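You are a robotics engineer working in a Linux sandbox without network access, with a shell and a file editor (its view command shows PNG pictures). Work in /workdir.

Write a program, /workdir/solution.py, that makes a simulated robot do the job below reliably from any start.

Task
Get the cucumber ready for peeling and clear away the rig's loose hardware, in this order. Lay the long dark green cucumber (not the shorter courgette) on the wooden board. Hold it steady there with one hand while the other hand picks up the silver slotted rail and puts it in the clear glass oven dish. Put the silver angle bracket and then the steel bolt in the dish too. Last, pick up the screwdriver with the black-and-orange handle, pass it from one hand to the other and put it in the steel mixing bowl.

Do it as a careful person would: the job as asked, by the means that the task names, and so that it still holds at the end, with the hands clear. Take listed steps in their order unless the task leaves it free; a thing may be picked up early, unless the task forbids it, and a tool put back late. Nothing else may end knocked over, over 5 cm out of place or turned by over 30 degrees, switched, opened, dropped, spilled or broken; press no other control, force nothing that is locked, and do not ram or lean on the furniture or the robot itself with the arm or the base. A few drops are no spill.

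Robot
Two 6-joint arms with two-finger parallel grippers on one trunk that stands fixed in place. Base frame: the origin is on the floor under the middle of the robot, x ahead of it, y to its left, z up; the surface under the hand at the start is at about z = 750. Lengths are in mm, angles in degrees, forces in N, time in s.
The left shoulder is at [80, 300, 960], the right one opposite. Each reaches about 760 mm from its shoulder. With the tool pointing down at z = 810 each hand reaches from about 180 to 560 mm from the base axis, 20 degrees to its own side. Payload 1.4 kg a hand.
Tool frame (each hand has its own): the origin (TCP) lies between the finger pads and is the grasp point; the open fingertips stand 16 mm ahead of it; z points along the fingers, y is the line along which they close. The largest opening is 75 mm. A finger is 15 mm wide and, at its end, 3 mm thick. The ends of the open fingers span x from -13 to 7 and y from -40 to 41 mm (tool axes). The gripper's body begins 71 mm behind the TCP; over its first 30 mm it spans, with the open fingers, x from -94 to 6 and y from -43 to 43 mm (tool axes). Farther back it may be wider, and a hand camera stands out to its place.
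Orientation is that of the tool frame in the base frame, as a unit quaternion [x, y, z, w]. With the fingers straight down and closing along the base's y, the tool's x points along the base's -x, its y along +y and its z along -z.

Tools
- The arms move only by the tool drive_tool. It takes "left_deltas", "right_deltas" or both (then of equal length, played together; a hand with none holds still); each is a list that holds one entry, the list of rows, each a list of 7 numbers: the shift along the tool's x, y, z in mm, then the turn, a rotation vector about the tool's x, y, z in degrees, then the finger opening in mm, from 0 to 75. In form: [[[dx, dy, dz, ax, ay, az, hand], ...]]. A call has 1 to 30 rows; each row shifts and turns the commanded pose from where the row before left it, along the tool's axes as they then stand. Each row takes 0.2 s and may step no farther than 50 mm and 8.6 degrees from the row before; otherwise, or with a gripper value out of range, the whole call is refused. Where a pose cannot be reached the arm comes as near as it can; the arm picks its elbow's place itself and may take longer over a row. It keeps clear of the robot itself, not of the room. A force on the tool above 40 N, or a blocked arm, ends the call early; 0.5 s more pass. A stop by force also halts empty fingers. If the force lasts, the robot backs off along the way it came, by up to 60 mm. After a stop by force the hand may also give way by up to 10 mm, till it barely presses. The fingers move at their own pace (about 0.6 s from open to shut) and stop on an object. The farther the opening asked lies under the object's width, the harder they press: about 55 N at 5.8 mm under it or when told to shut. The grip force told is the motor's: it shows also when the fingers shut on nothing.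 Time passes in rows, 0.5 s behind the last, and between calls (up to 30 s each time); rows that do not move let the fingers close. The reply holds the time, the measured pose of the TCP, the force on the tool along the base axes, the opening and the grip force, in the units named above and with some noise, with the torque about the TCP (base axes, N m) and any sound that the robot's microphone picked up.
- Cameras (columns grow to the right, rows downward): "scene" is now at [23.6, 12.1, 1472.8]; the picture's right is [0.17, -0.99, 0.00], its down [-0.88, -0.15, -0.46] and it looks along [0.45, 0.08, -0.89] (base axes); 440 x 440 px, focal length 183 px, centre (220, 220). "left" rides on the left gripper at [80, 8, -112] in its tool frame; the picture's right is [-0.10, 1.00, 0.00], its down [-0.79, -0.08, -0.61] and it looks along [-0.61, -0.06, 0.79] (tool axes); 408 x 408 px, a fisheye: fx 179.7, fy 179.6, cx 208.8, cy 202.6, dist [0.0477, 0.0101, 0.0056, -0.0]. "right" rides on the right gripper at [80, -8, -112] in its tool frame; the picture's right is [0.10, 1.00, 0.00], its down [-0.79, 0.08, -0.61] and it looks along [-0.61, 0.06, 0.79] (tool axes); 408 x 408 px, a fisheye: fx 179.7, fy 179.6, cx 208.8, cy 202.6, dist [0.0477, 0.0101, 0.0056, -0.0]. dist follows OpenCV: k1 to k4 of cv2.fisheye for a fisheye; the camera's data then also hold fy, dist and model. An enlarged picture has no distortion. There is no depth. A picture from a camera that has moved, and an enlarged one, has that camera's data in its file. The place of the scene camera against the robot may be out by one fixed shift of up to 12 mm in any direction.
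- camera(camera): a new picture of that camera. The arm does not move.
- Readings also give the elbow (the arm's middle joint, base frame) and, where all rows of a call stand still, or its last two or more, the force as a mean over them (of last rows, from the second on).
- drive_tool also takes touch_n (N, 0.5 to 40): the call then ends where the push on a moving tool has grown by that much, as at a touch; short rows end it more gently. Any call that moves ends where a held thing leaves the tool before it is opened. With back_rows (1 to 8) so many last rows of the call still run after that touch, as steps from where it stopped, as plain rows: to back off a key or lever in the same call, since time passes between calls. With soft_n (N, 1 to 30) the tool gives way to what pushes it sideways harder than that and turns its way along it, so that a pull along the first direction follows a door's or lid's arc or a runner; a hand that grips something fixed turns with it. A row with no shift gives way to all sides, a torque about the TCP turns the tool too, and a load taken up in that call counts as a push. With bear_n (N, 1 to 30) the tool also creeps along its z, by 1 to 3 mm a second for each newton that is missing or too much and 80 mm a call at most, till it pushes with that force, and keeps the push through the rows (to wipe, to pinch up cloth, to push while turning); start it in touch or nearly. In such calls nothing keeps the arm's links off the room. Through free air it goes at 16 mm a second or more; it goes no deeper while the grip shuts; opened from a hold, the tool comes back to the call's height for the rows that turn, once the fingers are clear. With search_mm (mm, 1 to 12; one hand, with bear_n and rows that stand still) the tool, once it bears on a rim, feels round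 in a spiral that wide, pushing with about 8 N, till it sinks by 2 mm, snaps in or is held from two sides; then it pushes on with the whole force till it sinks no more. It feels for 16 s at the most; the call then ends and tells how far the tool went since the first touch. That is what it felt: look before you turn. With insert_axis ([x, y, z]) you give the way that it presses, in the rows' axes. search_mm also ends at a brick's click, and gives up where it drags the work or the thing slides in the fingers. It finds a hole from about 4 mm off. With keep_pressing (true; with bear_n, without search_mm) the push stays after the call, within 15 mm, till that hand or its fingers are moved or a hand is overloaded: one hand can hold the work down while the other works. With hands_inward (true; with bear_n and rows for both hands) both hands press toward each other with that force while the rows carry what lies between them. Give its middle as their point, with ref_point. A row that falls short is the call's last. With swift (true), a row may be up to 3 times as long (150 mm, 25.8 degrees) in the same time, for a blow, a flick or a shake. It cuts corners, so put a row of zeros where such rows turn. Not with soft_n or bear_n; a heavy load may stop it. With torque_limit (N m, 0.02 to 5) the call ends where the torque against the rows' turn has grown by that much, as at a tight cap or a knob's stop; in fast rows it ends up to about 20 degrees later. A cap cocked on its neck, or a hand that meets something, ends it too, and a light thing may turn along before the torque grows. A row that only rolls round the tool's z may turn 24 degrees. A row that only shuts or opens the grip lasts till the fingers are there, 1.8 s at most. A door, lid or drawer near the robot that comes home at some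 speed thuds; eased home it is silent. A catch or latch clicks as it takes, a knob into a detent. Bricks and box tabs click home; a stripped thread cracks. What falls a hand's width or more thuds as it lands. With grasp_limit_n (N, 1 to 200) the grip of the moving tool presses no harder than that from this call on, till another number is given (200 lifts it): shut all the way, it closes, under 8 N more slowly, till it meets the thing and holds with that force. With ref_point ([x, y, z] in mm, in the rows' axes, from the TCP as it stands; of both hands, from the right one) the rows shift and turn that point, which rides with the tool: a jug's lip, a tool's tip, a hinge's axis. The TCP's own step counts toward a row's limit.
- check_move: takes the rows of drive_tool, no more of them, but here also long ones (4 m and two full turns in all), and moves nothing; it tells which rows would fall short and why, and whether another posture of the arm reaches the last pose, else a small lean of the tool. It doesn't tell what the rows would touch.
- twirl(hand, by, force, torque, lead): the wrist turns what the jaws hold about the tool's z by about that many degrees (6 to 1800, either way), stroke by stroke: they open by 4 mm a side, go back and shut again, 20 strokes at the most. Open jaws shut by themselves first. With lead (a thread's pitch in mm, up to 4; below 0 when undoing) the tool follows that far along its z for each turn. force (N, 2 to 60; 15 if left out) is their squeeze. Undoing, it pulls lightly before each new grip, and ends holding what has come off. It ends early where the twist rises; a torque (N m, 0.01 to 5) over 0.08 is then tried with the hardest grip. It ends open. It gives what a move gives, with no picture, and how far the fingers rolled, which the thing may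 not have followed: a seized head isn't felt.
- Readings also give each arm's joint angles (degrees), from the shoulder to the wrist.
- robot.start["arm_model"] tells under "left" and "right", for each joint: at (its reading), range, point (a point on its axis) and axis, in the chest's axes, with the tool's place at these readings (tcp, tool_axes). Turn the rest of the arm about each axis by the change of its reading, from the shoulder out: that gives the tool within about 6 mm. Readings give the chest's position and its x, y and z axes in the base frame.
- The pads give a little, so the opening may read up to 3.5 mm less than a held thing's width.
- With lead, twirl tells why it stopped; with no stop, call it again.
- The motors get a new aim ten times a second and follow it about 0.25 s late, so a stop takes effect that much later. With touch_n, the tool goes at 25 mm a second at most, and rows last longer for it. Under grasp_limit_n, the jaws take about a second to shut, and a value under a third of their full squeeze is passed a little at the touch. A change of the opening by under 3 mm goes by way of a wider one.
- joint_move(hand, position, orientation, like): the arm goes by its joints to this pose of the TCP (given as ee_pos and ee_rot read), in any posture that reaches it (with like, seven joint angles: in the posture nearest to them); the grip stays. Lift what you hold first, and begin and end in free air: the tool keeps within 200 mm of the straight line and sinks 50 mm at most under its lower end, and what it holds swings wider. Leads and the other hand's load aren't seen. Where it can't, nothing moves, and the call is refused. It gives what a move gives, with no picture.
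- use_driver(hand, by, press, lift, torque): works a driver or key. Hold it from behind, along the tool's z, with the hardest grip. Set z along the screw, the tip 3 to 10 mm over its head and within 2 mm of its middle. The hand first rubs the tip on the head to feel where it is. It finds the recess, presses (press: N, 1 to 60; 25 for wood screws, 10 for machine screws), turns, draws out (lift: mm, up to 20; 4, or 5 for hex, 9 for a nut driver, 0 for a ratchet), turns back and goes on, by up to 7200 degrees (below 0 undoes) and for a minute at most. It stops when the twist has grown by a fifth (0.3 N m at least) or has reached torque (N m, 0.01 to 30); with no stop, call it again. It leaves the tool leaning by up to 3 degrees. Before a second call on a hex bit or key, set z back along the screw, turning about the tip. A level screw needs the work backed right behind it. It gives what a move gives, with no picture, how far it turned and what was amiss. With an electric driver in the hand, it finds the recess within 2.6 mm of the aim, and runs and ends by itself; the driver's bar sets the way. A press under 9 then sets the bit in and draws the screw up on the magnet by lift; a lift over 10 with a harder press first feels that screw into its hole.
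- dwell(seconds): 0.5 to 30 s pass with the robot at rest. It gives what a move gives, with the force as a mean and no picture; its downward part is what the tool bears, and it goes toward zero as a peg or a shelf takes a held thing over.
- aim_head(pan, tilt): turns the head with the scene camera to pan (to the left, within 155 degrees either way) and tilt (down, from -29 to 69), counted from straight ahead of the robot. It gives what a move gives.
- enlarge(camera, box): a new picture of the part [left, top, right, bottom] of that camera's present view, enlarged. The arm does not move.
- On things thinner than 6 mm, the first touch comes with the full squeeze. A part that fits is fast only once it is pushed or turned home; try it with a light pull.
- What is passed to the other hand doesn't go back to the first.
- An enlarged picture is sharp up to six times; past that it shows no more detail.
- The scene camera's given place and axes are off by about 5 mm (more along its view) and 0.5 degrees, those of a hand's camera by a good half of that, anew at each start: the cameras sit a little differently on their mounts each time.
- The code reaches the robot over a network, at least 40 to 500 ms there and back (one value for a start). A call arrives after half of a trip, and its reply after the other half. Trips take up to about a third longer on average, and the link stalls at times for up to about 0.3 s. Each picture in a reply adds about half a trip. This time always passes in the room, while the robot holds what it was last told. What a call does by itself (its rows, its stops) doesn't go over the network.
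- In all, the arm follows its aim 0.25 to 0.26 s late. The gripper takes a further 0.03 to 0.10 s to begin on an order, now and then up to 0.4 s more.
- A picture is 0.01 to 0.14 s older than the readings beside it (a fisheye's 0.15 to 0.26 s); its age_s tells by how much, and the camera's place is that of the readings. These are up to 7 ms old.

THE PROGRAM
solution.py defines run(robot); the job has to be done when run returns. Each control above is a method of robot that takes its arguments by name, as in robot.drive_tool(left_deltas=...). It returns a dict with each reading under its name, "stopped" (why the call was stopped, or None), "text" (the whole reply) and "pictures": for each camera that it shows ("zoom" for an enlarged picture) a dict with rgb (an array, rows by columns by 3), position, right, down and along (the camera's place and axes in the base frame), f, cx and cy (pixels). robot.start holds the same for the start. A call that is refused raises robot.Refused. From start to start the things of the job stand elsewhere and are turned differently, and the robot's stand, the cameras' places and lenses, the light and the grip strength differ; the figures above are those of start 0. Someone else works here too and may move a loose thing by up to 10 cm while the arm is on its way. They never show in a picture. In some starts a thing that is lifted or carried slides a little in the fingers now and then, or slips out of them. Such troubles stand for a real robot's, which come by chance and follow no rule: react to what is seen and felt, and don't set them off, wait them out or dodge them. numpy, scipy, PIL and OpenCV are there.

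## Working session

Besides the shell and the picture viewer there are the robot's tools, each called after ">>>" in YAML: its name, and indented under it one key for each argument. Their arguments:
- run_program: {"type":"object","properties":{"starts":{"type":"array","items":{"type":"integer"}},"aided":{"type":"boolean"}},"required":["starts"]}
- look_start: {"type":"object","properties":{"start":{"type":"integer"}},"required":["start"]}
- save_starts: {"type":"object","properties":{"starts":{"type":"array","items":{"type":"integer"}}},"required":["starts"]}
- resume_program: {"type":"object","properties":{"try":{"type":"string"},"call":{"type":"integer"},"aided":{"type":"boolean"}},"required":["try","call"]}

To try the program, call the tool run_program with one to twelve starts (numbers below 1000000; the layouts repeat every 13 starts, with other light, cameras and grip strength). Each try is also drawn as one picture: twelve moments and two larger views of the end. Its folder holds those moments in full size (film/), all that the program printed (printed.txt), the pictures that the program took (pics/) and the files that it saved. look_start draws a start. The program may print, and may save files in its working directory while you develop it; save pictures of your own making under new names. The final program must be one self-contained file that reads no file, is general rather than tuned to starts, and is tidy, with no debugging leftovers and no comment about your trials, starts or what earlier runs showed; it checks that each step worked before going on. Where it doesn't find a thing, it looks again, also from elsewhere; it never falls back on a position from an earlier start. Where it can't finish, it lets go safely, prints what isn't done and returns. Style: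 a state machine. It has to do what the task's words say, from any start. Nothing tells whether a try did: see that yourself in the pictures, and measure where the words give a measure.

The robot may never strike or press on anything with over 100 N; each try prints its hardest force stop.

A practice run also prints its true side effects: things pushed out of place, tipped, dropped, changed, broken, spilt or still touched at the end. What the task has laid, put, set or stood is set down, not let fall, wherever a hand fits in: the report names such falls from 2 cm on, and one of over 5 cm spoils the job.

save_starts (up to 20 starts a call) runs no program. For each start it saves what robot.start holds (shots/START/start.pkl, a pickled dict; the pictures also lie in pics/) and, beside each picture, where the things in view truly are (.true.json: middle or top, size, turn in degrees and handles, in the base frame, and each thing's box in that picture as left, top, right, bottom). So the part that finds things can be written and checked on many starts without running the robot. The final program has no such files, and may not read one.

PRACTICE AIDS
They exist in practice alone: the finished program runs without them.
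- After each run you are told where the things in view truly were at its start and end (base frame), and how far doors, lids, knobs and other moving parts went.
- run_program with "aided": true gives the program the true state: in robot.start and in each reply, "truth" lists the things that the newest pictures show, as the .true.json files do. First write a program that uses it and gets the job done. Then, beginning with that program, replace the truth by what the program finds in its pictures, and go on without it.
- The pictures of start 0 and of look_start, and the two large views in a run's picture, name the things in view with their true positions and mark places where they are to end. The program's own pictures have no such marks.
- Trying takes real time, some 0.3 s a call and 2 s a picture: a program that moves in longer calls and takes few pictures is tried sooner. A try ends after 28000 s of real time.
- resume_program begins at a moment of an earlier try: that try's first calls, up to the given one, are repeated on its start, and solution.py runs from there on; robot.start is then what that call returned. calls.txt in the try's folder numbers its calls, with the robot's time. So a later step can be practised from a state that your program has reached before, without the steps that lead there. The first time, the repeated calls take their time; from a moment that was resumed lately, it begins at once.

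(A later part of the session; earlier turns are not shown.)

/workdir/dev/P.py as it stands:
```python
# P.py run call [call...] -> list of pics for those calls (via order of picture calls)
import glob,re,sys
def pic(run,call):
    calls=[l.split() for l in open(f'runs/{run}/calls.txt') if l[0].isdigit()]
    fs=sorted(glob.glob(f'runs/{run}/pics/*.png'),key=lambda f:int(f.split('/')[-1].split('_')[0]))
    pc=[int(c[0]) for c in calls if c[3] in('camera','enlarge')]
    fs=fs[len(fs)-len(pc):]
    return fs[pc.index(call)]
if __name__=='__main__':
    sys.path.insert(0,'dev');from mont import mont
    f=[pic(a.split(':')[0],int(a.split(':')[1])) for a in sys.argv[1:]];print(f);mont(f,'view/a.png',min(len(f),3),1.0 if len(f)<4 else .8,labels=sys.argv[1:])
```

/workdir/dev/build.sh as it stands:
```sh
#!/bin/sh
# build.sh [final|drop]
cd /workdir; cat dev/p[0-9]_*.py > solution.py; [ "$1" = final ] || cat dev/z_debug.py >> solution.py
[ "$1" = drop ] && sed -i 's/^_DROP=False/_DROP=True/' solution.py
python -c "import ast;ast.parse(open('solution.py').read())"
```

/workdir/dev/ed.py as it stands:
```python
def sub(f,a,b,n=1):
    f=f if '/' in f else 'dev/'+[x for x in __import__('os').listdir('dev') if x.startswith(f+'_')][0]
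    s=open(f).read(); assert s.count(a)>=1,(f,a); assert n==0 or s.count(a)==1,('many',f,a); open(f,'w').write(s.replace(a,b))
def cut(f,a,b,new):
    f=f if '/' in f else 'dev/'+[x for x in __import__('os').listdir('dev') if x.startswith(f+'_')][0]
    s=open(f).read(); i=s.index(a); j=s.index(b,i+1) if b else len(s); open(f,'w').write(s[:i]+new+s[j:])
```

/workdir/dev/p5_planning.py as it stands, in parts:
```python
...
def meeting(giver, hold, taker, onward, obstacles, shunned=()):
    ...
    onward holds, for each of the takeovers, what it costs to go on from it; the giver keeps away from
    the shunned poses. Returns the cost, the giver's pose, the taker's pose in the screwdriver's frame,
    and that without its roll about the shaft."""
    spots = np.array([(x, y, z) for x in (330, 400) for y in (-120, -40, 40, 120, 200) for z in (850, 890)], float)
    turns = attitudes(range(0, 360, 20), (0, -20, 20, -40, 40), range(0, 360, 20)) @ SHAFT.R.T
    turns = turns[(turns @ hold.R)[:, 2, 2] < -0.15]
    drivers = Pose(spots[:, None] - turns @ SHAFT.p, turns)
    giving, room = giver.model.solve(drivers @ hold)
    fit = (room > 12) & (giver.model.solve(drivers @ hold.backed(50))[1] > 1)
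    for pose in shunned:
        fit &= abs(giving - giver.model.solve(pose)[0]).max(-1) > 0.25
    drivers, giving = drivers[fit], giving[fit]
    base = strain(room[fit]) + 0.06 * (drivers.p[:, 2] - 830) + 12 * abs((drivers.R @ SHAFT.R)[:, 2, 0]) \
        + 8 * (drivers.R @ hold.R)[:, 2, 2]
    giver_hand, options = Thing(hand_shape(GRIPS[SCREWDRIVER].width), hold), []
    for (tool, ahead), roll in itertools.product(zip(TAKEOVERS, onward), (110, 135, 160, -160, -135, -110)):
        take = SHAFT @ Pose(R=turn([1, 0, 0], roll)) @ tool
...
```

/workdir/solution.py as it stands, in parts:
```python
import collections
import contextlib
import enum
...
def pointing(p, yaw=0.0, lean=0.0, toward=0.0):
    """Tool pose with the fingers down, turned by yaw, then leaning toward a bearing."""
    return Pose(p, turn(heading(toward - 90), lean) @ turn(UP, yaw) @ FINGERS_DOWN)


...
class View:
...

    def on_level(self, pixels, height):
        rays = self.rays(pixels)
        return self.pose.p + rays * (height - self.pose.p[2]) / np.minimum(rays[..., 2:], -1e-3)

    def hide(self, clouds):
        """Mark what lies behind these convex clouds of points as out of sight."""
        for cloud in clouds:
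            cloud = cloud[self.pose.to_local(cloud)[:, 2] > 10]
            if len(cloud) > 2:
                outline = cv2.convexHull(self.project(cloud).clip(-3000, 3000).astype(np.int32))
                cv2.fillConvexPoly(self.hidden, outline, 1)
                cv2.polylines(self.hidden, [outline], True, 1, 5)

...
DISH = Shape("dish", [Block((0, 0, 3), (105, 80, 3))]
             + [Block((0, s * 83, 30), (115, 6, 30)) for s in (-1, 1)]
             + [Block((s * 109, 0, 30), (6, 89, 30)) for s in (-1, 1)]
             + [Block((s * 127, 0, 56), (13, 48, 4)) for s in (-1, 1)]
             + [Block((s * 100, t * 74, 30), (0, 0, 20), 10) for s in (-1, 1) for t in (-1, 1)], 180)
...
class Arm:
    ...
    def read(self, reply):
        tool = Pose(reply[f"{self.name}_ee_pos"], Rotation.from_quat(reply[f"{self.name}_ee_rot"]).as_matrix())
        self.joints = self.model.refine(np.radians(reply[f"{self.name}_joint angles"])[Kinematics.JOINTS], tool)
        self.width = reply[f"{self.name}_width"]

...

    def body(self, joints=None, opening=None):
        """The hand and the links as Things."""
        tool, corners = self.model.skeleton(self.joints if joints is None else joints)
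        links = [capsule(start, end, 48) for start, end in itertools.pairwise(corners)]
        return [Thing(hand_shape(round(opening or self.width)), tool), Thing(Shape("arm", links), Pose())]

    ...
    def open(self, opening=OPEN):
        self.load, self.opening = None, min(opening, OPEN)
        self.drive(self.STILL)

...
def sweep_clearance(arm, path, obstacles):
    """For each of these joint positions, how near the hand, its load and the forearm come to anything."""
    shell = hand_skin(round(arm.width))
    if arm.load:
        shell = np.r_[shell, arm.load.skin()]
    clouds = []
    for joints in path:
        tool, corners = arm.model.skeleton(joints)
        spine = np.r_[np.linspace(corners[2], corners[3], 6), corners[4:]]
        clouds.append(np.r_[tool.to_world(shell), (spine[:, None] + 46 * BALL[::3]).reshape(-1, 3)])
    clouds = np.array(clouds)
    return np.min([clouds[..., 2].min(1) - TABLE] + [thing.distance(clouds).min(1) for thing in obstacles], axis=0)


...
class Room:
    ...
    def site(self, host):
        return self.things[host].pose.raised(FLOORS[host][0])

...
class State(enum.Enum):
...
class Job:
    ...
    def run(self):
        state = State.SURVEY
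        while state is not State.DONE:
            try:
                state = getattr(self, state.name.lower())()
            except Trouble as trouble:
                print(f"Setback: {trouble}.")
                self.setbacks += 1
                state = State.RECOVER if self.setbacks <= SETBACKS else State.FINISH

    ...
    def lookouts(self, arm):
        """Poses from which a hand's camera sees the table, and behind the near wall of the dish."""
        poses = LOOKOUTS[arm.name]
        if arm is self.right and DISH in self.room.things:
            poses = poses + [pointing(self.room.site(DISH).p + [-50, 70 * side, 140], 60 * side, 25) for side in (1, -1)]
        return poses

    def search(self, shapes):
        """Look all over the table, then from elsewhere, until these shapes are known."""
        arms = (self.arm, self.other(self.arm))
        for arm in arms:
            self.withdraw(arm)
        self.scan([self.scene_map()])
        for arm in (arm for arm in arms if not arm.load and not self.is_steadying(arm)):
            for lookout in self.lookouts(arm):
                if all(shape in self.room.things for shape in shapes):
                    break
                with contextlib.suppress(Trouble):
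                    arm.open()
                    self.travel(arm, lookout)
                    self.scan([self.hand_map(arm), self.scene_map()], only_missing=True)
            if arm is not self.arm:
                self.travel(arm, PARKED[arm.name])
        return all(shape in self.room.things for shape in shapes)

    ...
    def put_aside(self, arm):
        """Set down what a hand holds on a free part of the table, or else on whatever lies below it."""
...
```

```bash
cd /workdir; export OMP_NUM_THREADS=1; cp dev/p5_planning.py /tmp/p5.bak; sed -i 's/hold.backed(50))\[1\] > 1)/hold.backed(50))[1] > -100)/' dev/p5_planning.py;  python dev/fake.py 0 13 0 v | cut -c1-150 | sed 's/cucu.*meet/meet/; s/ scre.*//' | tr '\n' ';'; cp /tmp/p5.bak dev/p5_planning.py; echo; grep -h "left grip 0" runs/01[0124]_start*/log.txt | awk '$8<30{printf "%s ", $8}'
```

```text
0 L0  14s meet30 [ 394. -100.  852.] hold-66 take-10;1 L1  15s meet20 [ 392. -145.  851.] hold-66 take-10;2 L2  15s meet45 [339. -66. 851.] hold-66 take-10;3 L3  14s meet35 [ 394. -100.  852.] hold-66 take-10;4 L4  14s meet44 [324. 197. 850.] hold-76 take-10;5 L5  16s meet32 [336. 140. 852.] hold-66 take-10;6 L6  14s meet18 [467. 197. 852.] hold-66 take-10;7 L7  21s meet18 [401. -68. 850.] hold-76 take-10;8 L8  13s meet55 [392.  95. 851.] hold-66 take20;9 L9  22s meet30 [ 394. -100.  852.] hold-66 take-10;10 L10  19s meet19 [329. -69. 851.] hold-76 take-10;11 L11  19s meet20 [403. 223. 851.] hold-76 take-10;12 L12  19s meet17 [ 392. -145.  851.] hold-66 take-10;13 of 13;
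26.0 26.0 22.9 22.9 25.4 25.4 26.4 26.4 23.2 23.2 26.3 25.9 23.2 23.2 25.9 25.9 5.2 5.2 25.8 25.8 26.5 26.5 23.7 23.7 25.9 25.9 26.5 26.5 25.8 25.8 26.4 26.4 23.2 23.2 25.9 25.9 26.0 26.0 25.8 25.8 26.3 26.3 23.2 23.2 24.5 24.1 26.3 26.3 23.4 23.4 26.0 25.8 26.0 26.0 5.3 5.3 25.8 25.8 23.5 23.5 25.9 25.9 25.9 25.9 
```

```bash
cd /workdir; dev/build.sh final; python - <<'E'
import ast,re,collections
s=open('solution.py').read();t=ast.parse(s)
words=collections.Counter(re.findall(r'\w+',s))
for n in ast.walk(t):
    if isinstance(n,(ast.FunctionDef,ast.ClassDef)) and words[n.name]<2: print('unused',n.name)
    if isinstance(n,(ast.Name,ast.Attribute)) and isinstance(n.ctx,ast.Store):
        k=getattr(n,'id',None) or n.attr
        if words[k]<2: print('unused var',k,n.lineno)
    if isinstance(n,ast.FunctionDef):
        used={x.id for x in ast.walk(n) if isinstance(x,ast.Name) and isinstance(x.ctx,ast.Load)}
        for a in n.args.args:
            if a.arg not in used and a.arg!='self': print('unused arg',n.name,a.arg)
        for x in ast.walk(n):
            if isinstance(x,ast.Name) and isinstance(x.ctx,ast.Store) and x.id not in used and x.id!='_': print('unused local',n.name,x.id)
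for i,l in enumerate(s.split('\n'),1):
    if len(l)>120 or l!=l.rstrip(): print('long',i,len(l))
print([n.name for n in ast.walk(t) if isinstance(n,ast.FunctionDef) and not ast.get_docstring(n) and n.end_lineno-n.lineno>9])
E
grep -n "\.body(" solution.py | cut -c1-140; python -m pyflakes solution.py 2>&1 | head
```

```text
unused __matmul__
unused __getitem__
unused on_level
unused survey
unused pick
unused hand_over
unused check
unused review
unused recover
unused finish
long 1473 121
['__init__', '__init__', '__init__', '__init__', 'survey', 'find', 'pick', 'hand_over', 'place', 'check', 'recover', 'finish']
1288:        others = obstacles + giver.body(giving[k])[1:]
1290:        if min(sweep_clearance(giver, [giving[k]], obstacles + taker.body(taking)[1:]).min(),
1441:        return [TRUNK] + [part for arm in arms for part in arm.body() + ([arm.held()] if arm.load else [])]
1522:        chart = Map([self.head.zoom(tool.p)], tool.p, 300, 1.0, self.left.body() + self.right.body())
python3.13: No module named pyflakes
```

```bash
cd /workdir; export OMP_NUM_THREADS=1; cat > /tmp/e.py <<'E'
exec(open('dev/ed.py').read())
sub('p1','''import collections
import contextlib''','''"""Get the cucumber ready for peeling and clear away the rig's loose hardware.

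The lines ruled on the table serve as a gauge that sets the cameras and the arms right. Pictures are
laid out on the table's plane, where outlines of the things' shapes are fitted to their colours. Grasps,
places and ways between them are planned with the arms' kinematics. A state machine (Job) works through
the errands, checks each step, and gets clear and looks again when one has failed.

Lengths are in mm, poses in the robot's base frame.
"""

import collections
import contextlib''')
cut('p1','    def on_level(','    def hide(','')
sub('p4','''    def body(self, joints=None, opening=None):''','''    def body(self, joints=None):''')
sub('p4','round(opening or self.width)','round(self.width)')
sub('p6','''            poses = poses + [pointing(self.room.site(DISH).p + [-50, 70 * side, 140], 60 * side, 25) for side in (1, -1)]
''','''            middle = self.room.site(DISH).p
            poses = poses + [pointing(middle + [-50, 70 * side, 140], 60 * side, 25) for side in (1, -1)]
''')
sub('p6','''        state = State.SURVEY
        while state is not State.DONE:
            try:
                state = getattr(self, state.name.lower())()
''','''        steps = {State.SURVEY: self.survey, State.FIND: self.find, State.HOLD: self.hold, State.PICK: self.pick,
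                 State.HAND_OVER: self.hand_over, State.PLACE: self.place, State.CHECK: self.check,
                 State.REVIEW: self.review, State.RECOVER: self.recover, State.FINISH: self.finish}
        state = State.SURVEY
        while state is not State.DONE:
            try:
                state = steps[state]()
''')
sub('p6','''            if arm.load:
                self.put_aside(arm)
        with''','''            with contextlib.suppress(Trouble):
                if arm.load:
                    self.put_aside(arm)
        with''')
E
python /tmp/e.py; grep -n "on_level" dev/z_debug.py dev/fake.py dev/lib.py; dev/build.sh final; python dev/fake.py 0 4 0; wc solution.py; grep -nE "^\s*#|  # " solution.py | cut -c1-170 | grep -v "# -----"
```

```text
4 of 4
 1858 10904 92602 solution.py
21:TABLE = 750.0           # height of the table top
22:PITCH = 100.0           # spacing of the lines ruled on the table
376:        # Upright faces mirror the table, so only the top of a box surely shows its own colour.
490:SHAFT = Pose([0, 0, 10.5], turn([0, 1, 0], 4.6))       # the screwdriver's axis: its tip rests on the table
501:# The robot's own front: the plate that carries the arms, and their feet.
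505:# What things are put on or in: the height of its floor, and how far that reaches from the middle.
524:# Cuts through a finger, from its tip back: tool z, least x, greatest x, thickness.
627:                    continue        # a floor hides nothing that lies on it
776:# How each shape is searched for: the colour and area (mm2) of the patches that may hold it, how far
777:# from a patch's middle to look, the steps in degrees and pixels, how well it must match, and how
778:# much of it must be in sight where it was not seen before.
908:        self.load = None        # the Thing that it holds, in the tool frame
1094:# How a thing may be gripped: places along it, the line's y, the fingertips' height over what it lies
1095:# on, the openings to come down with, its width there, the widths that tell of a good grip, and the
1096:# force in N that it stands (200 is no limit).
1105:LET_GO = 14             # how much wider than a thing the fingers open to free it
1107:# How a thing may be set down: the turns, pitches and rolls it may have against what it goes on,
1108:# how far (x and y) from the middle of that, what each mm from the middle costs, the gap to keep
1109:# around it, from how high it is lowered, and how far to press on for its weight to leave the arm.
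1263:# The tool poses, about the screwdriver's axis, with which its collar or its shaft may be taken over.
1365:    SURVEY = enum.auto()        # look the table over and calibrate the cameras and arms
1366:    FIND = enum.auto()          # make sure of where the thing and its place are
1367:    HOLD = enum.auto()          # steady the cucumber on the board
1369:    HAND_OVER = enum.auto()     # from the right hand to the left
1371:    CHECK = enum.auto()         # see that the thing lies where it belongs
1372:    REVIEW = enum.auto()        # see that the cucumber still lies on the board
1373:    RECOVER = enum.auto()       # get clear after a step that failed
1374:    FINISH = enum.auto()        # let go, clear the hands and report
1386:# Poses in which the arms leave the scene camera a clear view, and others from which their own see well.
1394:HOVER = 70.0            # height over a grasp from which the hand has a last look
1395:SETBACKS = 8            # how often one errand may go wrong
1405:        self.steadying = False      # whether the left hand is holding the cucumber down
1406:        self.looked_at = None       # the shape that a hand has just seen from above
1407:        self.fell_in_dish = False   # whether the thing in hand was lost over the dish
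1408:        self.relapses = 0           # how often the cucumber was found off the board again
1409:        self.meetings = []          # the poses in which the right hand has tried to pass the screwdriver
1444:    # ---- looking
1473:                # The hardware is of use only within reach of the hand that is to take it.
1557:    # ---- moving
1573:            # A grasp that the hand is already over is worth a little more.
1582:                # The close look is in doubt once it has missed a thing that had stayed where it was.
1611:        # What stops the fingertips so close to the goal is the table: they only need to ease off it.
1665:    # ---- the states
1691:        # What has fallen into its place is taken up and set down properly, if the hand can get at it.
1730:            if takeovers:       # leave the collar free for the other hand, if the handle can be had
1787:        if host is DISH:        # after a setback, leave room for a thing that has slid in the fingers
1802:            self.search([host])     # it seems to have been moved, but the arm hides much of it
1828:            # The fingers are shut on nothing: what they have lost may lie right below them.
```

```bash
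cd /workdir; cp solution.py dev/final_v1.py; grep -c "truth\|pickle\|open('" solution.py
```

```text
0
```

>>> run_program:
  starts: [39,40,41,42,43,44,45,46,47,48,49,50]
  aided: false

```text
start 39: the program ran to its end; ended at 449 s after 286 calls; force stops 0; side effects: none; picture: runs/015_start39/film.png
truly, at the start (base frame, mm): cucumber middle [330.0, 365.0, 774.0], turned 39.0 degrees; board top [470.0, 20.0, 772.0], turned 180.0 degrees; slotted rail middle [481.0, -222.0, 760.0], turned 90.0 degrees; oven dish middle [680.0, -266.0, 780.0], turned 96.0 degrees; angle bracket middle [480.0, -253.0, 770.0], turned 90.0 degrees; bolt middle [341.0, -147.0, 759.0], turned -145.0 degrees; cross screwdriver middle [450.0, -330.0, 765.0], turned -180.0 degrees; steel mixing bowl middle [710.0, 200.0, 800.0], turned 90.0 degrees; bottle gourd middle [382.0, -502.0, 794.0], turned 151.0 degrees; wooden board middle [470.0, 20.0, 761.0], turned 180.0 degrees; sizing gauge middle [350.0, 630.0, 868.0], turned 90.0 degrees; gauge plunger middle [350.0, 630.0, 1057.0], slid to -0.0 (shut 0.0, open 123.0); produce tray middle [740.0, 435.0, 759.0], turned -179.0 degrees; courgette middle [750.0, 395.0, 776.0], turned 178.0 degrees; aubergine middle [740.0, 475.0, 794.0], turned -177.0 degrees
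truly, at the end (base frame, mm): cucumber middle [464.0, 20.0, 796.0], turned 0.0 degrees; board top [470.0, 20.0, 772.0], turned 180.0 degrees; slotted rail middle [714.0, -271.0, 766.0], turned 23.0 degrees; oven dish middle [680.0, -266.0, 780.0], turned 96.0 degrees; angle bracket middle [658.0, -303.0, 776.0], turned 95.0 degrees; bolt middle [646.0, -234.0, 765.0], turned -176.0 degrees; cross screwdriver middle [738.0, 176.0, 812.0], turned -38.0 degrees; steel mixing bowl middle [710.0, 200.0, 800.0], turned 90.0 degrees; bottle gourd middle [382.0, -502.0, 794.0], turned 151.0 degrees; gauge plunger middle [350.0, 630.0, 1057.0], slid to -0.0 (shut 0.0, open 123.0); sizing gauge middle [350.0, 630.0, 868.0], turned 90.0 degrees; wooden board middle [470.0, 20.0, 761.0], turned 180.0 degrees
truly, parts that move: gauge plunger slides from 0 (shut) to 123 (open) mm: -0 at the start, -0 to -0 on the way, -0 at the end
Setback: the screwdriver slipped out of the right hand.
The job is done.

start 40: the program ran to its end; ended at 412 s after 269 calls; force stops 0; side effects: none; picture: runs/015_start40/film.png
truly, at the start (base frame, mm): cucumber middle [264.0, 309.0, 774.0], turned 98.0 degrees; board top [420.0, 20.0, 772.0], turned 180.0 degrees; slotted rail middle [353.0, -141.0, 760.0], turned 86.0 degrees; oven dish middle [630.0, -250.0, 780.0], turned 90.0 degrees; angle bracket middle [307.0, -214.0, 770.0], turned -3.0 degrees; bolt middle [497.0, -152.0, 759.0], turned 4.0 degrees; cross screwdriver middle [326.0, -327.0, 765.0], turned -171.0 degrees; steel mixing bowl middle [660.0, 200.0, 800.0], turned 90.0 degrees; bottle gourd middle [332.0, -502.0, 794.0], turned 151.0 degrees; wooden board middle [420.0, 20.0, 761.0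], turned 180.0 degrees; courgette middle [700.0, 395.0, 776.0], turned 178.0 degrees; produce tray middle [690.0, 435.0, 759.0], turned -179.0 degrees; sizing gauge middle [300.0, 630.0, 868.0], turned 90.0 degrees; aubergine middle [690.0, 475.0, 794.0], turned -177.0 degrees
truly, at the end (base frame, mm): cucumber middle [413.0, 19.0, 796.0], turned -1.0 degrees; board top [420.0, 20.0, 772.0], turned -180.0 degrees; slotted rail middle [633.0, -262.0, 766.0], turned -1.0 degrees; oven dish middle [630.0, -250.0, 780.0], turned 90.0 degrees; angle bracket middle [590.0, -251.0, 776.0], turned 0.0 degrees; cross screwdriver middle [673.0, 246.0, 815.0], turned 101.0 degrees; steel mixing bowl middle [660.0, 200.0, 800.0], turned 90.0 degrees; bottle gourd middle [332.0, -502.0, 794.0], turned 151.0 degrees; gauge plunger middle [300.0, 630.0, 1057.0], slid to -0.0 (shut 0.0, open 123.0); sizing gauge middle [300.0, 630.0, 868.0], turned 90.0 degrees; wooden board middle [420.0, 20.0, 761.0], turned -180.0 degrees
truly, parts that move: gauge plunger slides from 0 (shut) to 123 (open) mm: -0 at the start, -0 to -0 on the way, -0 at the end
The job is done.

start 41: the program ran to its end; ended at 494 s after 317 calls; force stops 0; side effects: cross screwdriver was let fall 2 cm into its place; picture: runs/015_start41/film.png
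truly, at the start (base frame, mm): cucumber middle [274.0, 394.0, 774.0], turned 123.0 degrees; board top [470.0, 70.0, 772.0], turned 180.0 degrees; slotted rail middle [481.0, -172.0, 760.0], turned 90.0 degrees; oven dish middle [679.0, -318.0, 780.0], turned -96.0 degrees; angle bracket middle [430.0, -107.0, 770.0], turned -45.0 degrees; bolt middle [532.0, -105.0, 759.0], turned 134.0 degrees; cross screwdriver middle [381.0, -275.0, 765.0], turned -5.0 degrees; steel mixing bowl middle [710.0, 250.0, 800.0], turned 90.0 degrees; bottle gourd middle [382.0, -452.0, 794.0], turned 151.0 degrees; wooden board middle [470.0, 70.0, 761.0], turned 180.0 degrees; sizing gauge middle [350.0, 680.0, 868.0], turned 90.0 degrees; courgette middle [750.0, 445.0, 776.0], turned 178.0 degrees; produce tray middle [740.0, 485.0, 759.0], turned -179.0 degrees; gauge plunger middle [350.0, 680.0, 1057.0], slid to -0.0 (shut 0.0, open 123.0); aubergine middle [740.0, 525.0, 794.0], turned -177.0 degrees
truly, at the end (base frame, mm): cucumber middle [477.0, 67.0, 796.0], turned 179.0 degrees; board top [470.0, 70.0, 772.0], turned -180.0 degrees; slotted rail middle [685.0, -337.0, 766.0], turned 155.0 degrees; oven dish middle [679.0, -318.0, 780.0], turned -96.0 degrees; angle bracket middle [651.0, -304.0, 776.0], turned -21.0 degrees; cross screwdriver middle [721.0, 289.0, 811.0], turned 87.0 degrees; steel mixing bowl middle [710.0, 250.0, 800.0], turned 90.0 degrees; bottle gourd middle [382.0, -452.0, 794.0], turned 151.0 degrees; gauge power key middle [388.0, 658.0, 938.0], slid to -0.0 (shut 0.0, open 2.0); wooden board middle [470.0, 70.0, 761.0], turned -180.0 degrees; gauge plunger middle [350.0, 680.0, 1057.0], slid to -0.0 (shut 0.0, open 123.0); sizing gauge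 middle [350.0, 680.0, 868.0], turned 90.0 degrees; gauge clear key middle [388.0, 702.0, 938.0], slid to -0.0 (shut 0.0, open 2.0)
truly, parts that move: gauge plunger slides from 0 (shut) to 123 (open) mm: -0 at the start, -0 to -0 on the way, -0 at the end; gauge power key slides from 0 (shut) to 2 (open) mm: -0 at the start, -0 to -0 on the way, -0 at the end; gauge clear key slides from 0 (shut) to 2 (open) mm: -0 at the start, -0 to -0 on the way, -0 at the end
The job is done.

start 42: the program ran to its end; ended at 440 s after 276 calls; force stops 0; side effects: none; picture: runs/015_start42/film.png
truly, at the start (base frame, mm): cucumber middle [361.0, 343.0, 774.0], turned -34.0 degrees; board top [379.0, 68.0, 772.0], turned -13.0 degrees; slotted rail middle [481.0, -222.0, 760.0], turned 90.0 degrees; oven dish middle [706.0, -195.0, 780.0], turned 92.0 degrees; angle bracket middle [523.0, -269.0, 770.0], turned 85.0 degrees; bolt middle [422.0, -170.0, 759.0], turned -51.0 degrees; cross screwdriver middle [340.0, -312.0, 765.0], turned 163.0 degrees; steel mixing bowl middle [710.0, 200.0, 800.0], turned 90.0 degrees; bottle gourd middle [382.0, -502.0, 794.0], turned 151.0 degrees; wooden board middle [379.0, 68.0, 761.0], turned -13.0 degrees; sizing gauge middle [350.0, 630.0, 868.0], turned 90.0 degrees; produce tray middle [740.0, 435.0, 759.0], turned -179.0 degrees; courgette middle [750.0, 395.0, 776.0], turned 178.0 degrees; aubergine middle [740.0, 475.0, 794.0], turned -177.0 degrees
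truly, at the end (base frame, mm): cucumber middle [371.0, 69.0, 796.0], turned -13.0 degrees; board top [379.0, 68.0, 772.0], turned -12.0 degrees; slotted rail middle [728.0, -194.0, 766.0], turned -177.0 degrees; oven dish middle [706.0, -195.0, 780.0], turned 92.0 degrees; angle bracket middle [671.0, -236.0, 776.0], turned 29.0 degrees; cross screwdriver middle [724.0, 247.0, 815.0], turned 103.0 degrees; steel mixing bowl middle [711.0, 200.0, 800.0], turned 91.0 degrees; bottle gourd middle [382.0, -502.0, 794.0], turned 151.0 degrees; wooden board middle [379.0, 68.0, 761.0], turned -12.0 degrees; gauge plunger middle [350.0, 630.0, 1057.0], slid to -0.0 (shut 0.0, open 123.0); sizing gauge middle [350.0, 630.0, 868.0], turned 90.0 degrees
truly, parts that move: gauge plunger slides from 0 (shut) to 123 (open) mm: -0 at the start, -0 to -0 on the way, -0 at the end
The job is done.

start 43: the program ran to its end; ended at 389 s after 270 calls; force stops 0; side effects: none; picture: runs/015_start43/film.png
truly, at the start (base frame, mm): cucumber middle [264.0, 308.0, 774.0], turned 96.0 degrees; board top [470.0, -30.0, 772.0], turned 180.0 degrees; slotted rail middle [481.0, -272.0, 760.0], turned 90.0 degrees; oven dish middle [680.0, -300.0, 780.0], turned 90.0 degrees; angle bracket middle [480.0, -303.0, 770.0], turned 90.0 degrees; bolt middle [375.0, -209.0, 759.0], turned -132.0 degrees; cross screwdriver middle [371.0, -365.0, 765.0], turned -5.0 degrees; steel mixing bowl middle [710.0, 150.0, 800.0], turned 90.0 degrees; bottle gourd middle [382.0, -552.0, 794.0], turned 151.0 degrees; sizing gauge middle [350.0, 580.0, 868.0], turned 90.0 degrees; wooden board middle [470.0, -30.0, 761.0], turned 180.0 degrees; produce tray middle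 [740.0, 385.0, 759.0], turned -179.0 degrees; courgette middle [750.0, 345.0, 776.0], turned 178.0 degrees; aubergine middle [740.0, 425.0, 794.0], turned -177.0 degrees
truly, at the end (base frame, mm): cucumber middle [471.0, -32.0, 796.0], turned 180.0 degrees; board top [470.0, -30.0, 772.0], turned 180.0 degrees; slotted rail middle [719.0, -290.0, 766.0], turned 175.0 degrees; oven dish middle [680.0, -300.0, 780.0], turned 90.0 degrees; angle bracket middle [661.0, -245.0, 776.0], turned 91.0 degrees; bolt middle [652.0, -297.0, 765.0], turned 179.0 degrees; cross screwdriver middle [717.0, 114.0, 813.0], turned -79.0 degrees; steel mixing bowl middle [710.0, 150.0, 800.0], turned 90.0 degrees; bottle gourd middle [382.0, -552.0, 794.0], turned 151.0 degrees; gauge plunger middle [350.0, 580.0, 1057.0], slid to -0.0 (shut 0.0, open 123.0); sizing gauge middle [350.0, 580.0, 868.0], turned 90.0 degrees; wooden board middle [470.0, -30.0, 761.0], turned 180.0 degrees
truly, parts that move: gauge plunger slides from 0 (shut) to 123 (open) mm: -0 at the start, -0 to -0 on the way, -0 at the end
The job is done.

start 44: the program ran to its end; ended at 376 s after 263 calls; force stops 0; side effects: none; picture: runs/015_start44/film.png
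truly, at the start (base frame, mm): cucumber middle [338.0, 263.0, 774.0], turned 41.0 degrees; board top [470.0, -30.0, 772.0], turned 180.0 degrees; slotted rail middle [481.0, -272.0, 760.0], turned 90.0 degrees; oven dish middle [664.0, -361.0, 780.0], turned 88.0 degrees; angle bracket middle [500.0, -321.0, 770.0], turned 82.0 degrees; bolt middle [422.0, -216.0, 759.0], turned -15.0 degrees; cross screwdriver middle [450.0, -380.0, 765.0], turned -180.0 degrees; steel mixing bowl middle [710.0, 150.0, 800.0], turned 90.0 degrees; bottle gourd middle [382.0, -552.0, 794.0], turned 151.0 degrees; sizing gauge middle [350.0, 580.0, 868.0], turned 90.0 degrees; wooden board middle [470.0, -30.0, 761.0], turned 180.0 degrees; gauge plunger middle [350.0, 580.0, 1057.0], slid to -0.0 (shut 0.0, open 123.0); produce tray middle [740.0, 385.0, 759.0], turned -179.0 degrees; courgette middle [750.0, 345.0, 776.0], turned 178.0 degrees; aubergine middle [740.0, 425.0, 794.0], turned -177.0 degrees
truly, at the end (base frame, mm): cucumber middle [468.0, -29.0, 796.0], turned 0.0 degrees; board top [470.0, -30.0, 772.0], turned 180.0 degrees; slotted rail middle [679.0, -372.0, 766.0], turned 17.0 degrees; oven dish middle [664.0, -361.0, 780.0], turned 88.0 degrees; angle bracket middle [633.0, -379.0, 776.0], turned 26.0 degrees; cross screwdriver middle [711.0, 111.0, 813.0], turned -76.0 degrees; steel mixing bowl middle [710.0, 150.0, 800.0], turned 90.0 degrees; bottle gourd middle [382.0, -552.0, 794.0], turned 151.0 degrees; gauge plunger middle [350.0, 580.0, 1057.0], slid to -0.0 (shut 0.0, open 123.0); sizing gauge middle [350.0, 580.0, 868.0], turned 90.0 degrees; wooden board middle [470.0, -30.0, 761.0], turned 180.0 degrees
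truly, parts that move: gauge plunger slides from 0 (shut) to 123 (open) mm: -0 at the start, -0 to -0 on the way, -0 at the end
The job is done.

start 45: the program ran to its end; ended at 398 s after 273 calls; force stops 0; side effects: none; picture: runs/015_start45/film.png
truly, at the start (base frame, mm): cucumber middle [302.0, 461.0, 774.0], turned -2.0 degrees; board top [307.0, 70.0, 772.0], turned 104.0 degrees; slotted rail middle [431.0, -172.0, 760.0], turned 90.0 degrees; oven dish middle [637.0, -224.0, 780.0], turned 81.0 degrees; angle bracket middle [430.0, -203.0, 770.0], turned 90.0 degrees; bolt middle [306.0, -169.0, 759.0], turned -154.0 degrees; cross screwdriver middle [406.0, -280.0, 765.0], turned 168.0 degrees; steel mixing bowl middle [660.0, 250.0, 800.0], turned 90.0 degrees; bottle gourd middle [332.0, -452.0, 794.0], turned 151.0 degrees; wooden board middle [307.0, 70.0, 761.0], turned 104.0 degrees; courgette middle [700.0, 445.0, 776.0], turned 178.0 degrees; produce tray middle [690.0, 485.0, 759.0], turned -179.0 degrees; aubergine middle [690.0, 525.0, 794.0], turned -177.0 degrees; sizing gauge middle [300.0, 680.0, 868.0], turned 90.0 degrees; gauge plunger middle [300.0, 680.0, 1057.0], slid to -0.0 (shut 0.0, open 123.0)
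truly, at the end (base frame, mm): cucumber middle [301.0, 72.0, 796.0], turned -76.0 degrees; board top [307.0, 70.0, 772.0], turned 104.0 degrees; slotted rail middle [656.0, -217.0, 766.0], turned 149.0 degrees; oven dish middle [637.0, -224.0, 780.0], turned 81.0 degrees; angle bracket middle [613.0, -191.0, 776.0], turned 141.0 degrees; cross screwdriver middle [672.0, 295.0, 818.0], turned 101.0 degrees; steel mixing bowl middle [660.0, 250.0, 800.0], turned 90.0 degrees; bottle gourd middle [332.0, -452.0, 794.0], turned 151.0 degrees; wooden board middle [307.0, 70.0, 761.0], turned 104.0 degrees; sizing gauge middle [300.0, 680.0, 868.0], turned 90.0 degrees
truly, parts that move: gauge plunger slides from 0 (shut) to 123 (open) mm: -0 at the start, -0 to -0 on the way, -0 at the end
The job is done.

start 46: the program ran to its end; ended at 567 s after 331 calls; force stops 0; side effects: none; picture: runs/015_start46/film.png
truly, at the start (base frame, mm): cucumber middle [298.0, 344.0, 774.0], turned 125.0 degrees; board top [324.0, 35.0, 772.0], turned -174.0 degrees; slotted rail middle [431.0, -222.0, 760.0], turned 90.0 degrees; oven dish middle [653.0, -283.0, 780.0], turned -87.0 degrees; angle bracket middle [430.0, -253.0, 770.0], turned 90.0 degrees; bolt middle [415.0, -150.0, 759.0], turned 6.0 degrees; cross screwdriver middle [400.0, -330.0, 765.0], turned -180.0 degrees; steel mixing bowl middle [660.0, 200.0, 800.0], turned 90.0 degrees; bottle gourd middle [332.0, -502.0, 794.0], turned 151.0 degrees; wooden board middle [324.0, 35.0, 761.0], turned -174.0 degrees; courgette middle [700.0, 395.0, 776.0], turned 178.0 degrees; produce tray middle [690.0, 435.0, 759.0], turned -179.0 degrees; sizing gauge middle [300.0, 630.0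, 868.0], turned 90.0 degrees; aubergine middle [690.0, 475.0, 794.0], turned -177.0 degrees; gauge plunger middle [300.0, 630.0, 1057.0], slid to -0.0 (shut 0.0, open 123.0)
truly, at the end (base frame, mm): cucumber middle [335.0, 35.0, 796.0], turned -167.0 degrees; board top [324.0, 35.0, 772.0], turned -174.0 degrees; slotted rail middle [650.0, -290.0, 766.0], turned -179.0 degrees; oven dish middle [653.0, -283.0, 780.0], turned -87.0 degrees; angle bracket middle [610.0, -282.0, 776.0], turned 2.0 degrees; bolt middle [381.0, -281.0, 756.0], turned -117.0 degrees; cross screwdriver middle [400.0, -330.0, 765.0], turned -180.0 degrees; steel mixing bowl middle [660.0, 200.0, 800.0], turned 90.0 degrees; bottle gourd middle [332.0, -502.0, 794.0], turned 151.0 degrees; gauge plunger middle [300.0, 630.0, 1057.0], slid to -0.0 (shut 0.0, open 123.0); sizing gauge middle [300.0, 630.0, 868.0], turned 90.0 degrees; wooden board middle [324.0, 35.0, 761.0], turned -174.0 degrees; produce tray middle [690.0, 435.0, 759.0], turned -179.0 degrees
truly, parts that move: gauge plunger slides from 0 (shut) to 123 (open) mm: -0 at the start, -0 to -0 on the way, -0 at the end
Setback: something is in the way of the bolt.
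Setback: something is in the way of the bolt.
Setback: something is in the way of the bolt.
Setback: something is in the way of the bolt.
Setback: something is in the way of the bolt.
Setback: something is in the way of the bolt.
Setback: something is in the way of the bolt.
Setback: something is in the way of the bolt.
Setback: something is in the way of the bolt.
Not done: put the bolt in the dish.
Not done: pass the screwdriver from hand to hand and put it in the bowl.

start 47: the program ran to its end; ended at 396 s after 270 calls; force stops 0; side effects: none; picture: runs/015_start47/film.png
truly, at the start (base frame, mm): cucumber middle [263.0, 300.0, 774.0], turned -62.0 degrees; board top [344.0, -35.0, 772.0], turned -179.0 degrees; slotted rail middle [431.0, -272.0, 760.0], turned 90.0 degrees; oven dish middle [642.0, -325.0, 780.0], turned -84.0 degrees; angle bracket middle [416.0, -328.0, 770.0], turned 87.0 degrees; bolt middle [309.0, -200.0, 759.0], turned -154.0 degrees; cross screwdriver middle [339.0, -393.0, 765.0], turned 7.0 degrees; steel mixing bowl middle [660.0, 150.0, 800.0], turned 90.0 degrees; bottle gourd middle [332.0, -552.0, 794.0], turned 151.0 degrees; wooden board middle [344.0, -35.0, 761.0], turned -179.0 degrees; sizing gauge middle [300.0, 580.0, 868.0], turned 90.0 degrees; produce tray middle [690.0, 385.0, 759.0], turned -179.0 degrees; gauge plunger middle [300.0, 580.0, 1057.0], slid to -0.0 (shut 0.0, open 123.0); courgette middle [700.0, 345.0, 776.0], turned 178.0 degrees; aubergine middle [690.0, 425.0, 794.0], turned -177.0 degrees
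truly, at the end (base frame, mm): cucumber middle [340.0, -34.0, 796.0], turned 0.0 degrees; board top [344.0, -35.0, 772.0], turned -179.0 degrees; slotted rail middle [643.0, -336.0, 766.0], turned -174.0 degrees; oven dish middle [642.0, -325.0, 780.0], turned -84.0 degrees; angle bracket middle [599.0, -317.0, 776.0], turned 5.0 degrees; cross screwdriver middle [689.0, 187.0, 813.0], turned 76.0 degrees; steel mixing bowl middle [660.0, 150.0, 800.0], turned 90.0 degrees; bottle gourd middle [332.0, -552.0, 794.0], turned 151.0 degrees; gauge plunger middle [300.0, 580.0, 1057.0], slid to -0.0 (shut 0.0, open 123.0); sizing gauge middle [300.0, 580.0, 868.0], turned 90.0 degrees; wooden board middle [344.0, -35.0, 761.0], turned -179.0 degrees; produce tray middle [690.0, 385.0, 759.0], turned -179.0 degrees
truly, parts that move: gauge plunger slides from 0 (shut) to 123 (open) mm: -0 at the start, -0 to -0 on the way, -0 at the end
The job is done.

start 48: the program ran to its end; ended at 446 s after 292 calls; force stops 0; side effects: cross screwdriver was let fall 2 cm into its place; picture: runs/015_start48/film.png
truly, at the start (base frame, mm): cucumber middle [370.0, 312.0, 774.0], turned 130.0 degrees; board top [470.0, 20.0, 772.0], turned 180.0 degrees; slotted rail middle [481.0, -222.0, 760.0], turned 90.0 degrees; oven dish middle [680.0, -250.0, 780.0], turned 90.0 degrees; angle bracket middle [480.0, -253.0, 770.0], turned 90.0 degrees; bolt middle [455.0, -171.0, 759.0], turned 154.0 degrees; cross screwdriver middle [416.0, -335.0, 765.0], turned -171.0 degrees; steel mixing bowl middle [710.0, 200.0, 800.0], turned 90.0 degrees; bottle gourd middle [382.0, -502.0, 794.0], turned 151.0 degrees; wooden board middle [470.0, 20.0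, 761.0], turned 180.0 degrees; sizing gauge middle [350.0, 630.0, 868.0], turned 90.0 degrees; gauge plunger middle [350.0, 630.0, 1057.0], slid to -0.0 (shut 0.0, open 123.0); produce tray middle [740.0, 435.0, 759.0], turned -179.0 degrees; courgette middle [750.0, 395.0, 776.0], turned 178.0 degrees; aubergine middle [740.0, 475.0, 794.0], turned -177.0 degrees
truly, at the end (base frame, mm): cucumber middle [475.0, 15.0, 796.0], turned 179.0 degrees; board top [470.0, 20.0, 772.0], turned -180.0 degrees; slotted rail middle [711.0, -237.0, 766.0], turned 172.0 degrees; oven dish middle [680.0, -250.0, 780.0], turned 90.0 degrees; angle bracket middle [671.0, -300.0, 776.0], turned -3.0 degrees; cross screwdriver middle [719.0, 161.0, 811.0], turned -89.0 degrees; steel mixing bowl middle [710.0, 200.0, 800.0], turned 90.0 degrees; bottle gourd middle [382.0, -502.0, 794.0], turned 151.0 degrees; gauge plunger middle [350.0, 630.0, 1057.0], slid to -0.0 (shut 0.0, open 123.0); sizing gauge middle [350.0, 630.0, 868.0], turned 90.0 degrees; wooden board middle [470.0, 20.0, 761.0], turned -180.0 degrees
truly, parts that move: gauge plunger slides from 0 (shut) to 123 (open) mm: -0 at the start, -0 to -0 on the way, -0 at the end
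Setback: the bolt slipped out of the right hand.
The job is done.

start 49: the program ran to its end; ended at 382 s after 258 calls; force stops 0; side effects: none; picture: runs/015_start49/film.png
truly, at the start (base frame, mm): cucumber middle [331.0, 386.0, 774.0], turned 126.0 degrees; board top [361.0, 86.0, 772.0], turned 4.0 degrees; slotted rail middle [431.0, -172.0, 760.0], turned 90.0 degrees; oven dish middle [658.0, -120.0, 780.0], turned 97.0 degrees; angle bracket middle [430.0, -203.0, 770.0], turned 90.0 degrees; bolt middle [461.0, -103.0, 759.0], turned 158.0 degrees; cross screwdriver middle [433.0, -269.0, 765.0], turned 8.0 degrees; steel mixing bowl middle [660.0, 250.0, 800.0], turned 90.0 degrees; bottle gourd middle [332.0, -452.0, 794.0], turned 151.0 degrees; wooden board middle [361.0, 86.0, 761.0], turned 4.0 degrees; courgette middle [700.0, 445.0, 776.0], turned 178.0 degrees; produce tray middle [690.0, 485.0, 759.0], turned -179.0 degrees; aubergine middle [690.0, 525.0, 794.0], turned -177.0 degrees; sizing gauge middle [300.0, 680.0, 868.0], turned 90.0 degrees; gauge plunger middle [300.0, 680.0, 1057.0], slid to -0.0 (shut 0.0, open 123.0)
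truly, at the end (base frame, mm): cucumber middle [363.0, 85.0, 796.0], turned -177.0 degrees; board top [361.0, 86.0, 772.0], turned 4.0 degrees; slotted rail middle [686.0, -123.0, 766.0], turned -163.0 degrees; oven dish middle [658.0, -120.0, 780.0], turned 97.0 degrees; angle bracket middle [634.0, -123.0, 776.0], turned 7.0 degrees; cross screwdriver middle [673.0, 285.0, 813.0], turned 66.0 degrees; steel mixing bowl middle [660.0, 250.0, 800.0], turned 90.0 degrees; bottle gourd middle [332.0, -452.0, 794.0], turned 151.0 degrees; wooden board middle [361.0, 86.0, 761.0], turned 4.0 degrees; gauge clear key middle [338.0, 702.0, 938.0], slid to -0.0 (shut 0.0, open 2.0); sizing gauge middle [300.0, 680.0, 868.0], turned 90.0 degrees
truly, parts that move: gauge plunger slides from 0 (shut) to 123 (open) mm: -0 at the start, -0 to -0 on the way, -0 at the end; gauge clear key slides from 0 (shut) to 2 (open) mm: -0 at the start, -0 to -0 on the way, -0 at the end
The job is done.

start 50: the program ran to its end; ended at 443 s after 265 calls; force stops 0; side effects: none; picture: runs/015_start50/film.png
truly, at the start (base frame, mm): cucumber middle [346.0, 302.0, 774.0], turned 97.0 degrees; board top [420.0, -30.0, 772.0], turned 180.0 degrees; slotted rail middle [431.0, -272.0, 760.0], turned 90.0 degrees; oven dish middle [630.0, -300.0, 780.0], turned 90.0 degrees; angle bracket middle [430.0, -303.0, 770.0], turned 90.0 degrees; bolt middle [381.0, -190.0, 759.0], turned -23.0 degrees; cross screwdriver middle [423.0, -368.0, 765.0], turned -179.0 degrees; steel mixing bowl middle [660.0, 150.0, 800.0], turned 90.0 degrees; bottle gourd middle [332.0, -552.0, 794.0], turned 151.0 degrees; wooden board middle [420.0, -30.0, 761.0], turned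 180.0 degrees; sizing gauge middle [300.0, 580.0, 868.0], turned 90.0 degrees; produce tray middle [690.0, 385.0, 759.0], turned -179.0 degrees; courgette middle [700.0, 345.0, 776.0], turned 178.0 degrees; gauge plunger middle [300.0, 580.0, 1057.0], slid to -0.0 (shut 0.0, open 123.0); aubergine middle [690.0, 425.0, 794.0], turned -177.0 degrees
truly, at the end (base frame, mm): cucumber middle [417.0, -33.0, 796.0], turned -1.0 degrees; board top [420.0, -30.0, 772.0], turned 180.0 degrees; slotted rail middle [658.0, -294.0, 766.0], turned 162.0 degrees; oven dish middle [630.0, -300.0, 780.0], turned 90.0 degrees; angle bracket middle [620.0, -258.0, 776.0], turned 151.0 degrees; cross screwdriver middle [667.0, 101.0, 817.0], turned -108.0 degrees; steel mixing bowl middle [660.0, 150.0, 800.0], turned 90.0 degrees; bottle gourd middle [332.0, -552.0, 794.0], turned 151.0 degrees; gauge plunger middle [300.0, 580.0, 1057.0], slid to -0.0 (shut 0.0, open 123.0); sizing gauge middle [300.0, 580.0, 868.0], turned 90.0 degrees; wooden board middle [420.0, -30.0, 761.0], turned 180.0 degrees; produce tray middle [690.0, 385.0, 759.0], turned -179.0 degrees
truly, parts that move: gauge plunger slides from 0 (shut) to 123 (open) mm: -0 at the start, -0 to -0 on the way, -0 at the end
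Setback: no clear way for the right arm.
The job is done.
```

```bash
cd /workdir; sed -n '1,3p;175,215p' runs/015_start46/calls.txt | cut -c1-170; ls runs/015_start46/pics/*.png | wc -l
```

```text
1 1.3 s aim_head
2 1.5 s camera
3 1.8 s enlarge
175 260.6 s camera
176 261.1 s enlarge
177 262.9 s drive_tool
178 266.0 s drive_tool
179 271.5 s drive_tool
180 272.9 s drive_tool
181 273.1 s camera
182 273.6 s enlarge
183 275.5 s drive_tool
184 277.0 s drive_tool
185 278.3 s drive_tool
186 279.4 s drive_tool
187 280.7 s drive_tool
188 282.2 s drive_tool
189 283.5 s drive_tool
190 285.0 s drive_tool
191 291.4 s drive_tool
192 297.9 s drive_tool
193 298.1 s camera
194 298.6 s enlarge
195 300.4 s drive_tool
196 301.5 s drive_tool
197 303.0 s drive_tool
198 304.4 s drive_tool
199 305.7 s drive_tool
200 306.9 s drive_tool
201 308.5 s drive_tool
202 309.8 s drive_tool
203 311.5 s drive_tool
204 312.8 s drive_tool
205 314.3 s drive_tool
206 315.7 s drive_tool
207 322.0 s drive_tool
208 328.6 s drive_tool
209 328.8 s camera
210 329.4 s enlarge
211 331.2 s drive_tool
212 332.3 s drive_tool
213 333.9 s drive_tool
214 335.0 s drive_tool
215 336.3 s drive_tool
87
```

View /workdir/runs/015_start46/film.png

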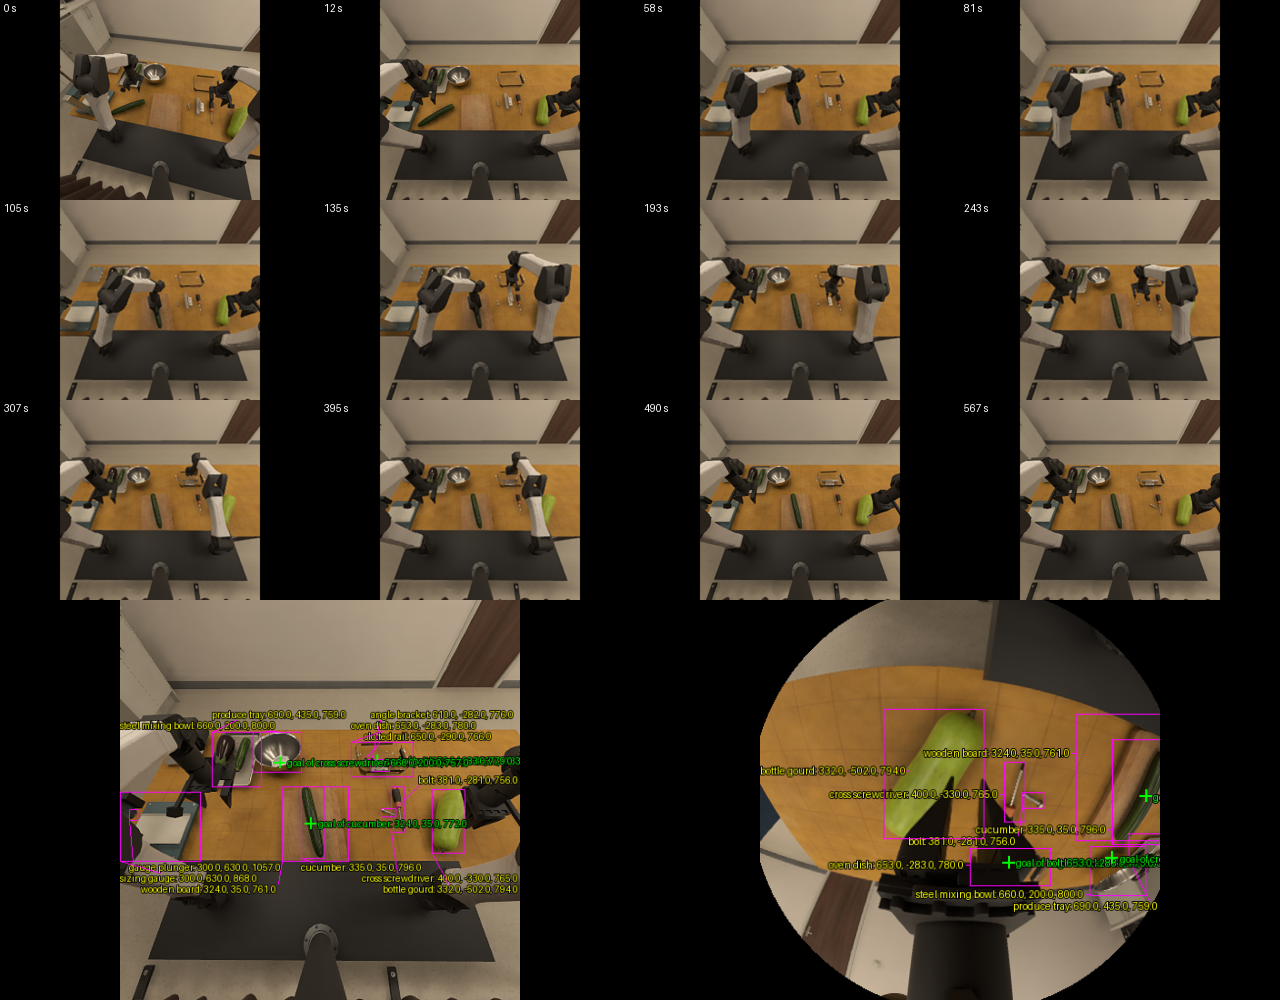

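```bash
cd /workdir; python dev/P.py 015_start46:176 015_start46:181 015_start46:182 015_start46:193 015_start46:194 015_start46:209; grep -n "camera\|enlarge" runs/015_start46/calls.txt | sed -n '45,60p' | tr '\n' ' '
```

```text
['runs/015_start46/pics/207_zoom.png', 'runs/015_start46/pics/213_right.png', 'runs/015_start46/pics/214_zoom.png', 'runs/015_start46/pics/226_right.png', 'runs/015_start46/pics/227_zoom.png', 'runs/015_start46/pics/244_right.png']
162:162 245.0 s camera 163:163 245.5 s enlarge 175:175 260.6 s camera 176:176 261.1 s enlarge 181:181 273.1 s camera 182:182 273.6 s enlarge 193:193 298.1 s camera 194:194 298.6 s enlarge 209:209 328.8 s camera 210:210 329.4 s enlarge 224:224 357.4 s camera 225:225 357.9 s enlarge 235:235 381.2 s camera 236:236 381.7 s enlarge 249:249 409.2 s camera 250:250 409.7 s enlarge 
```

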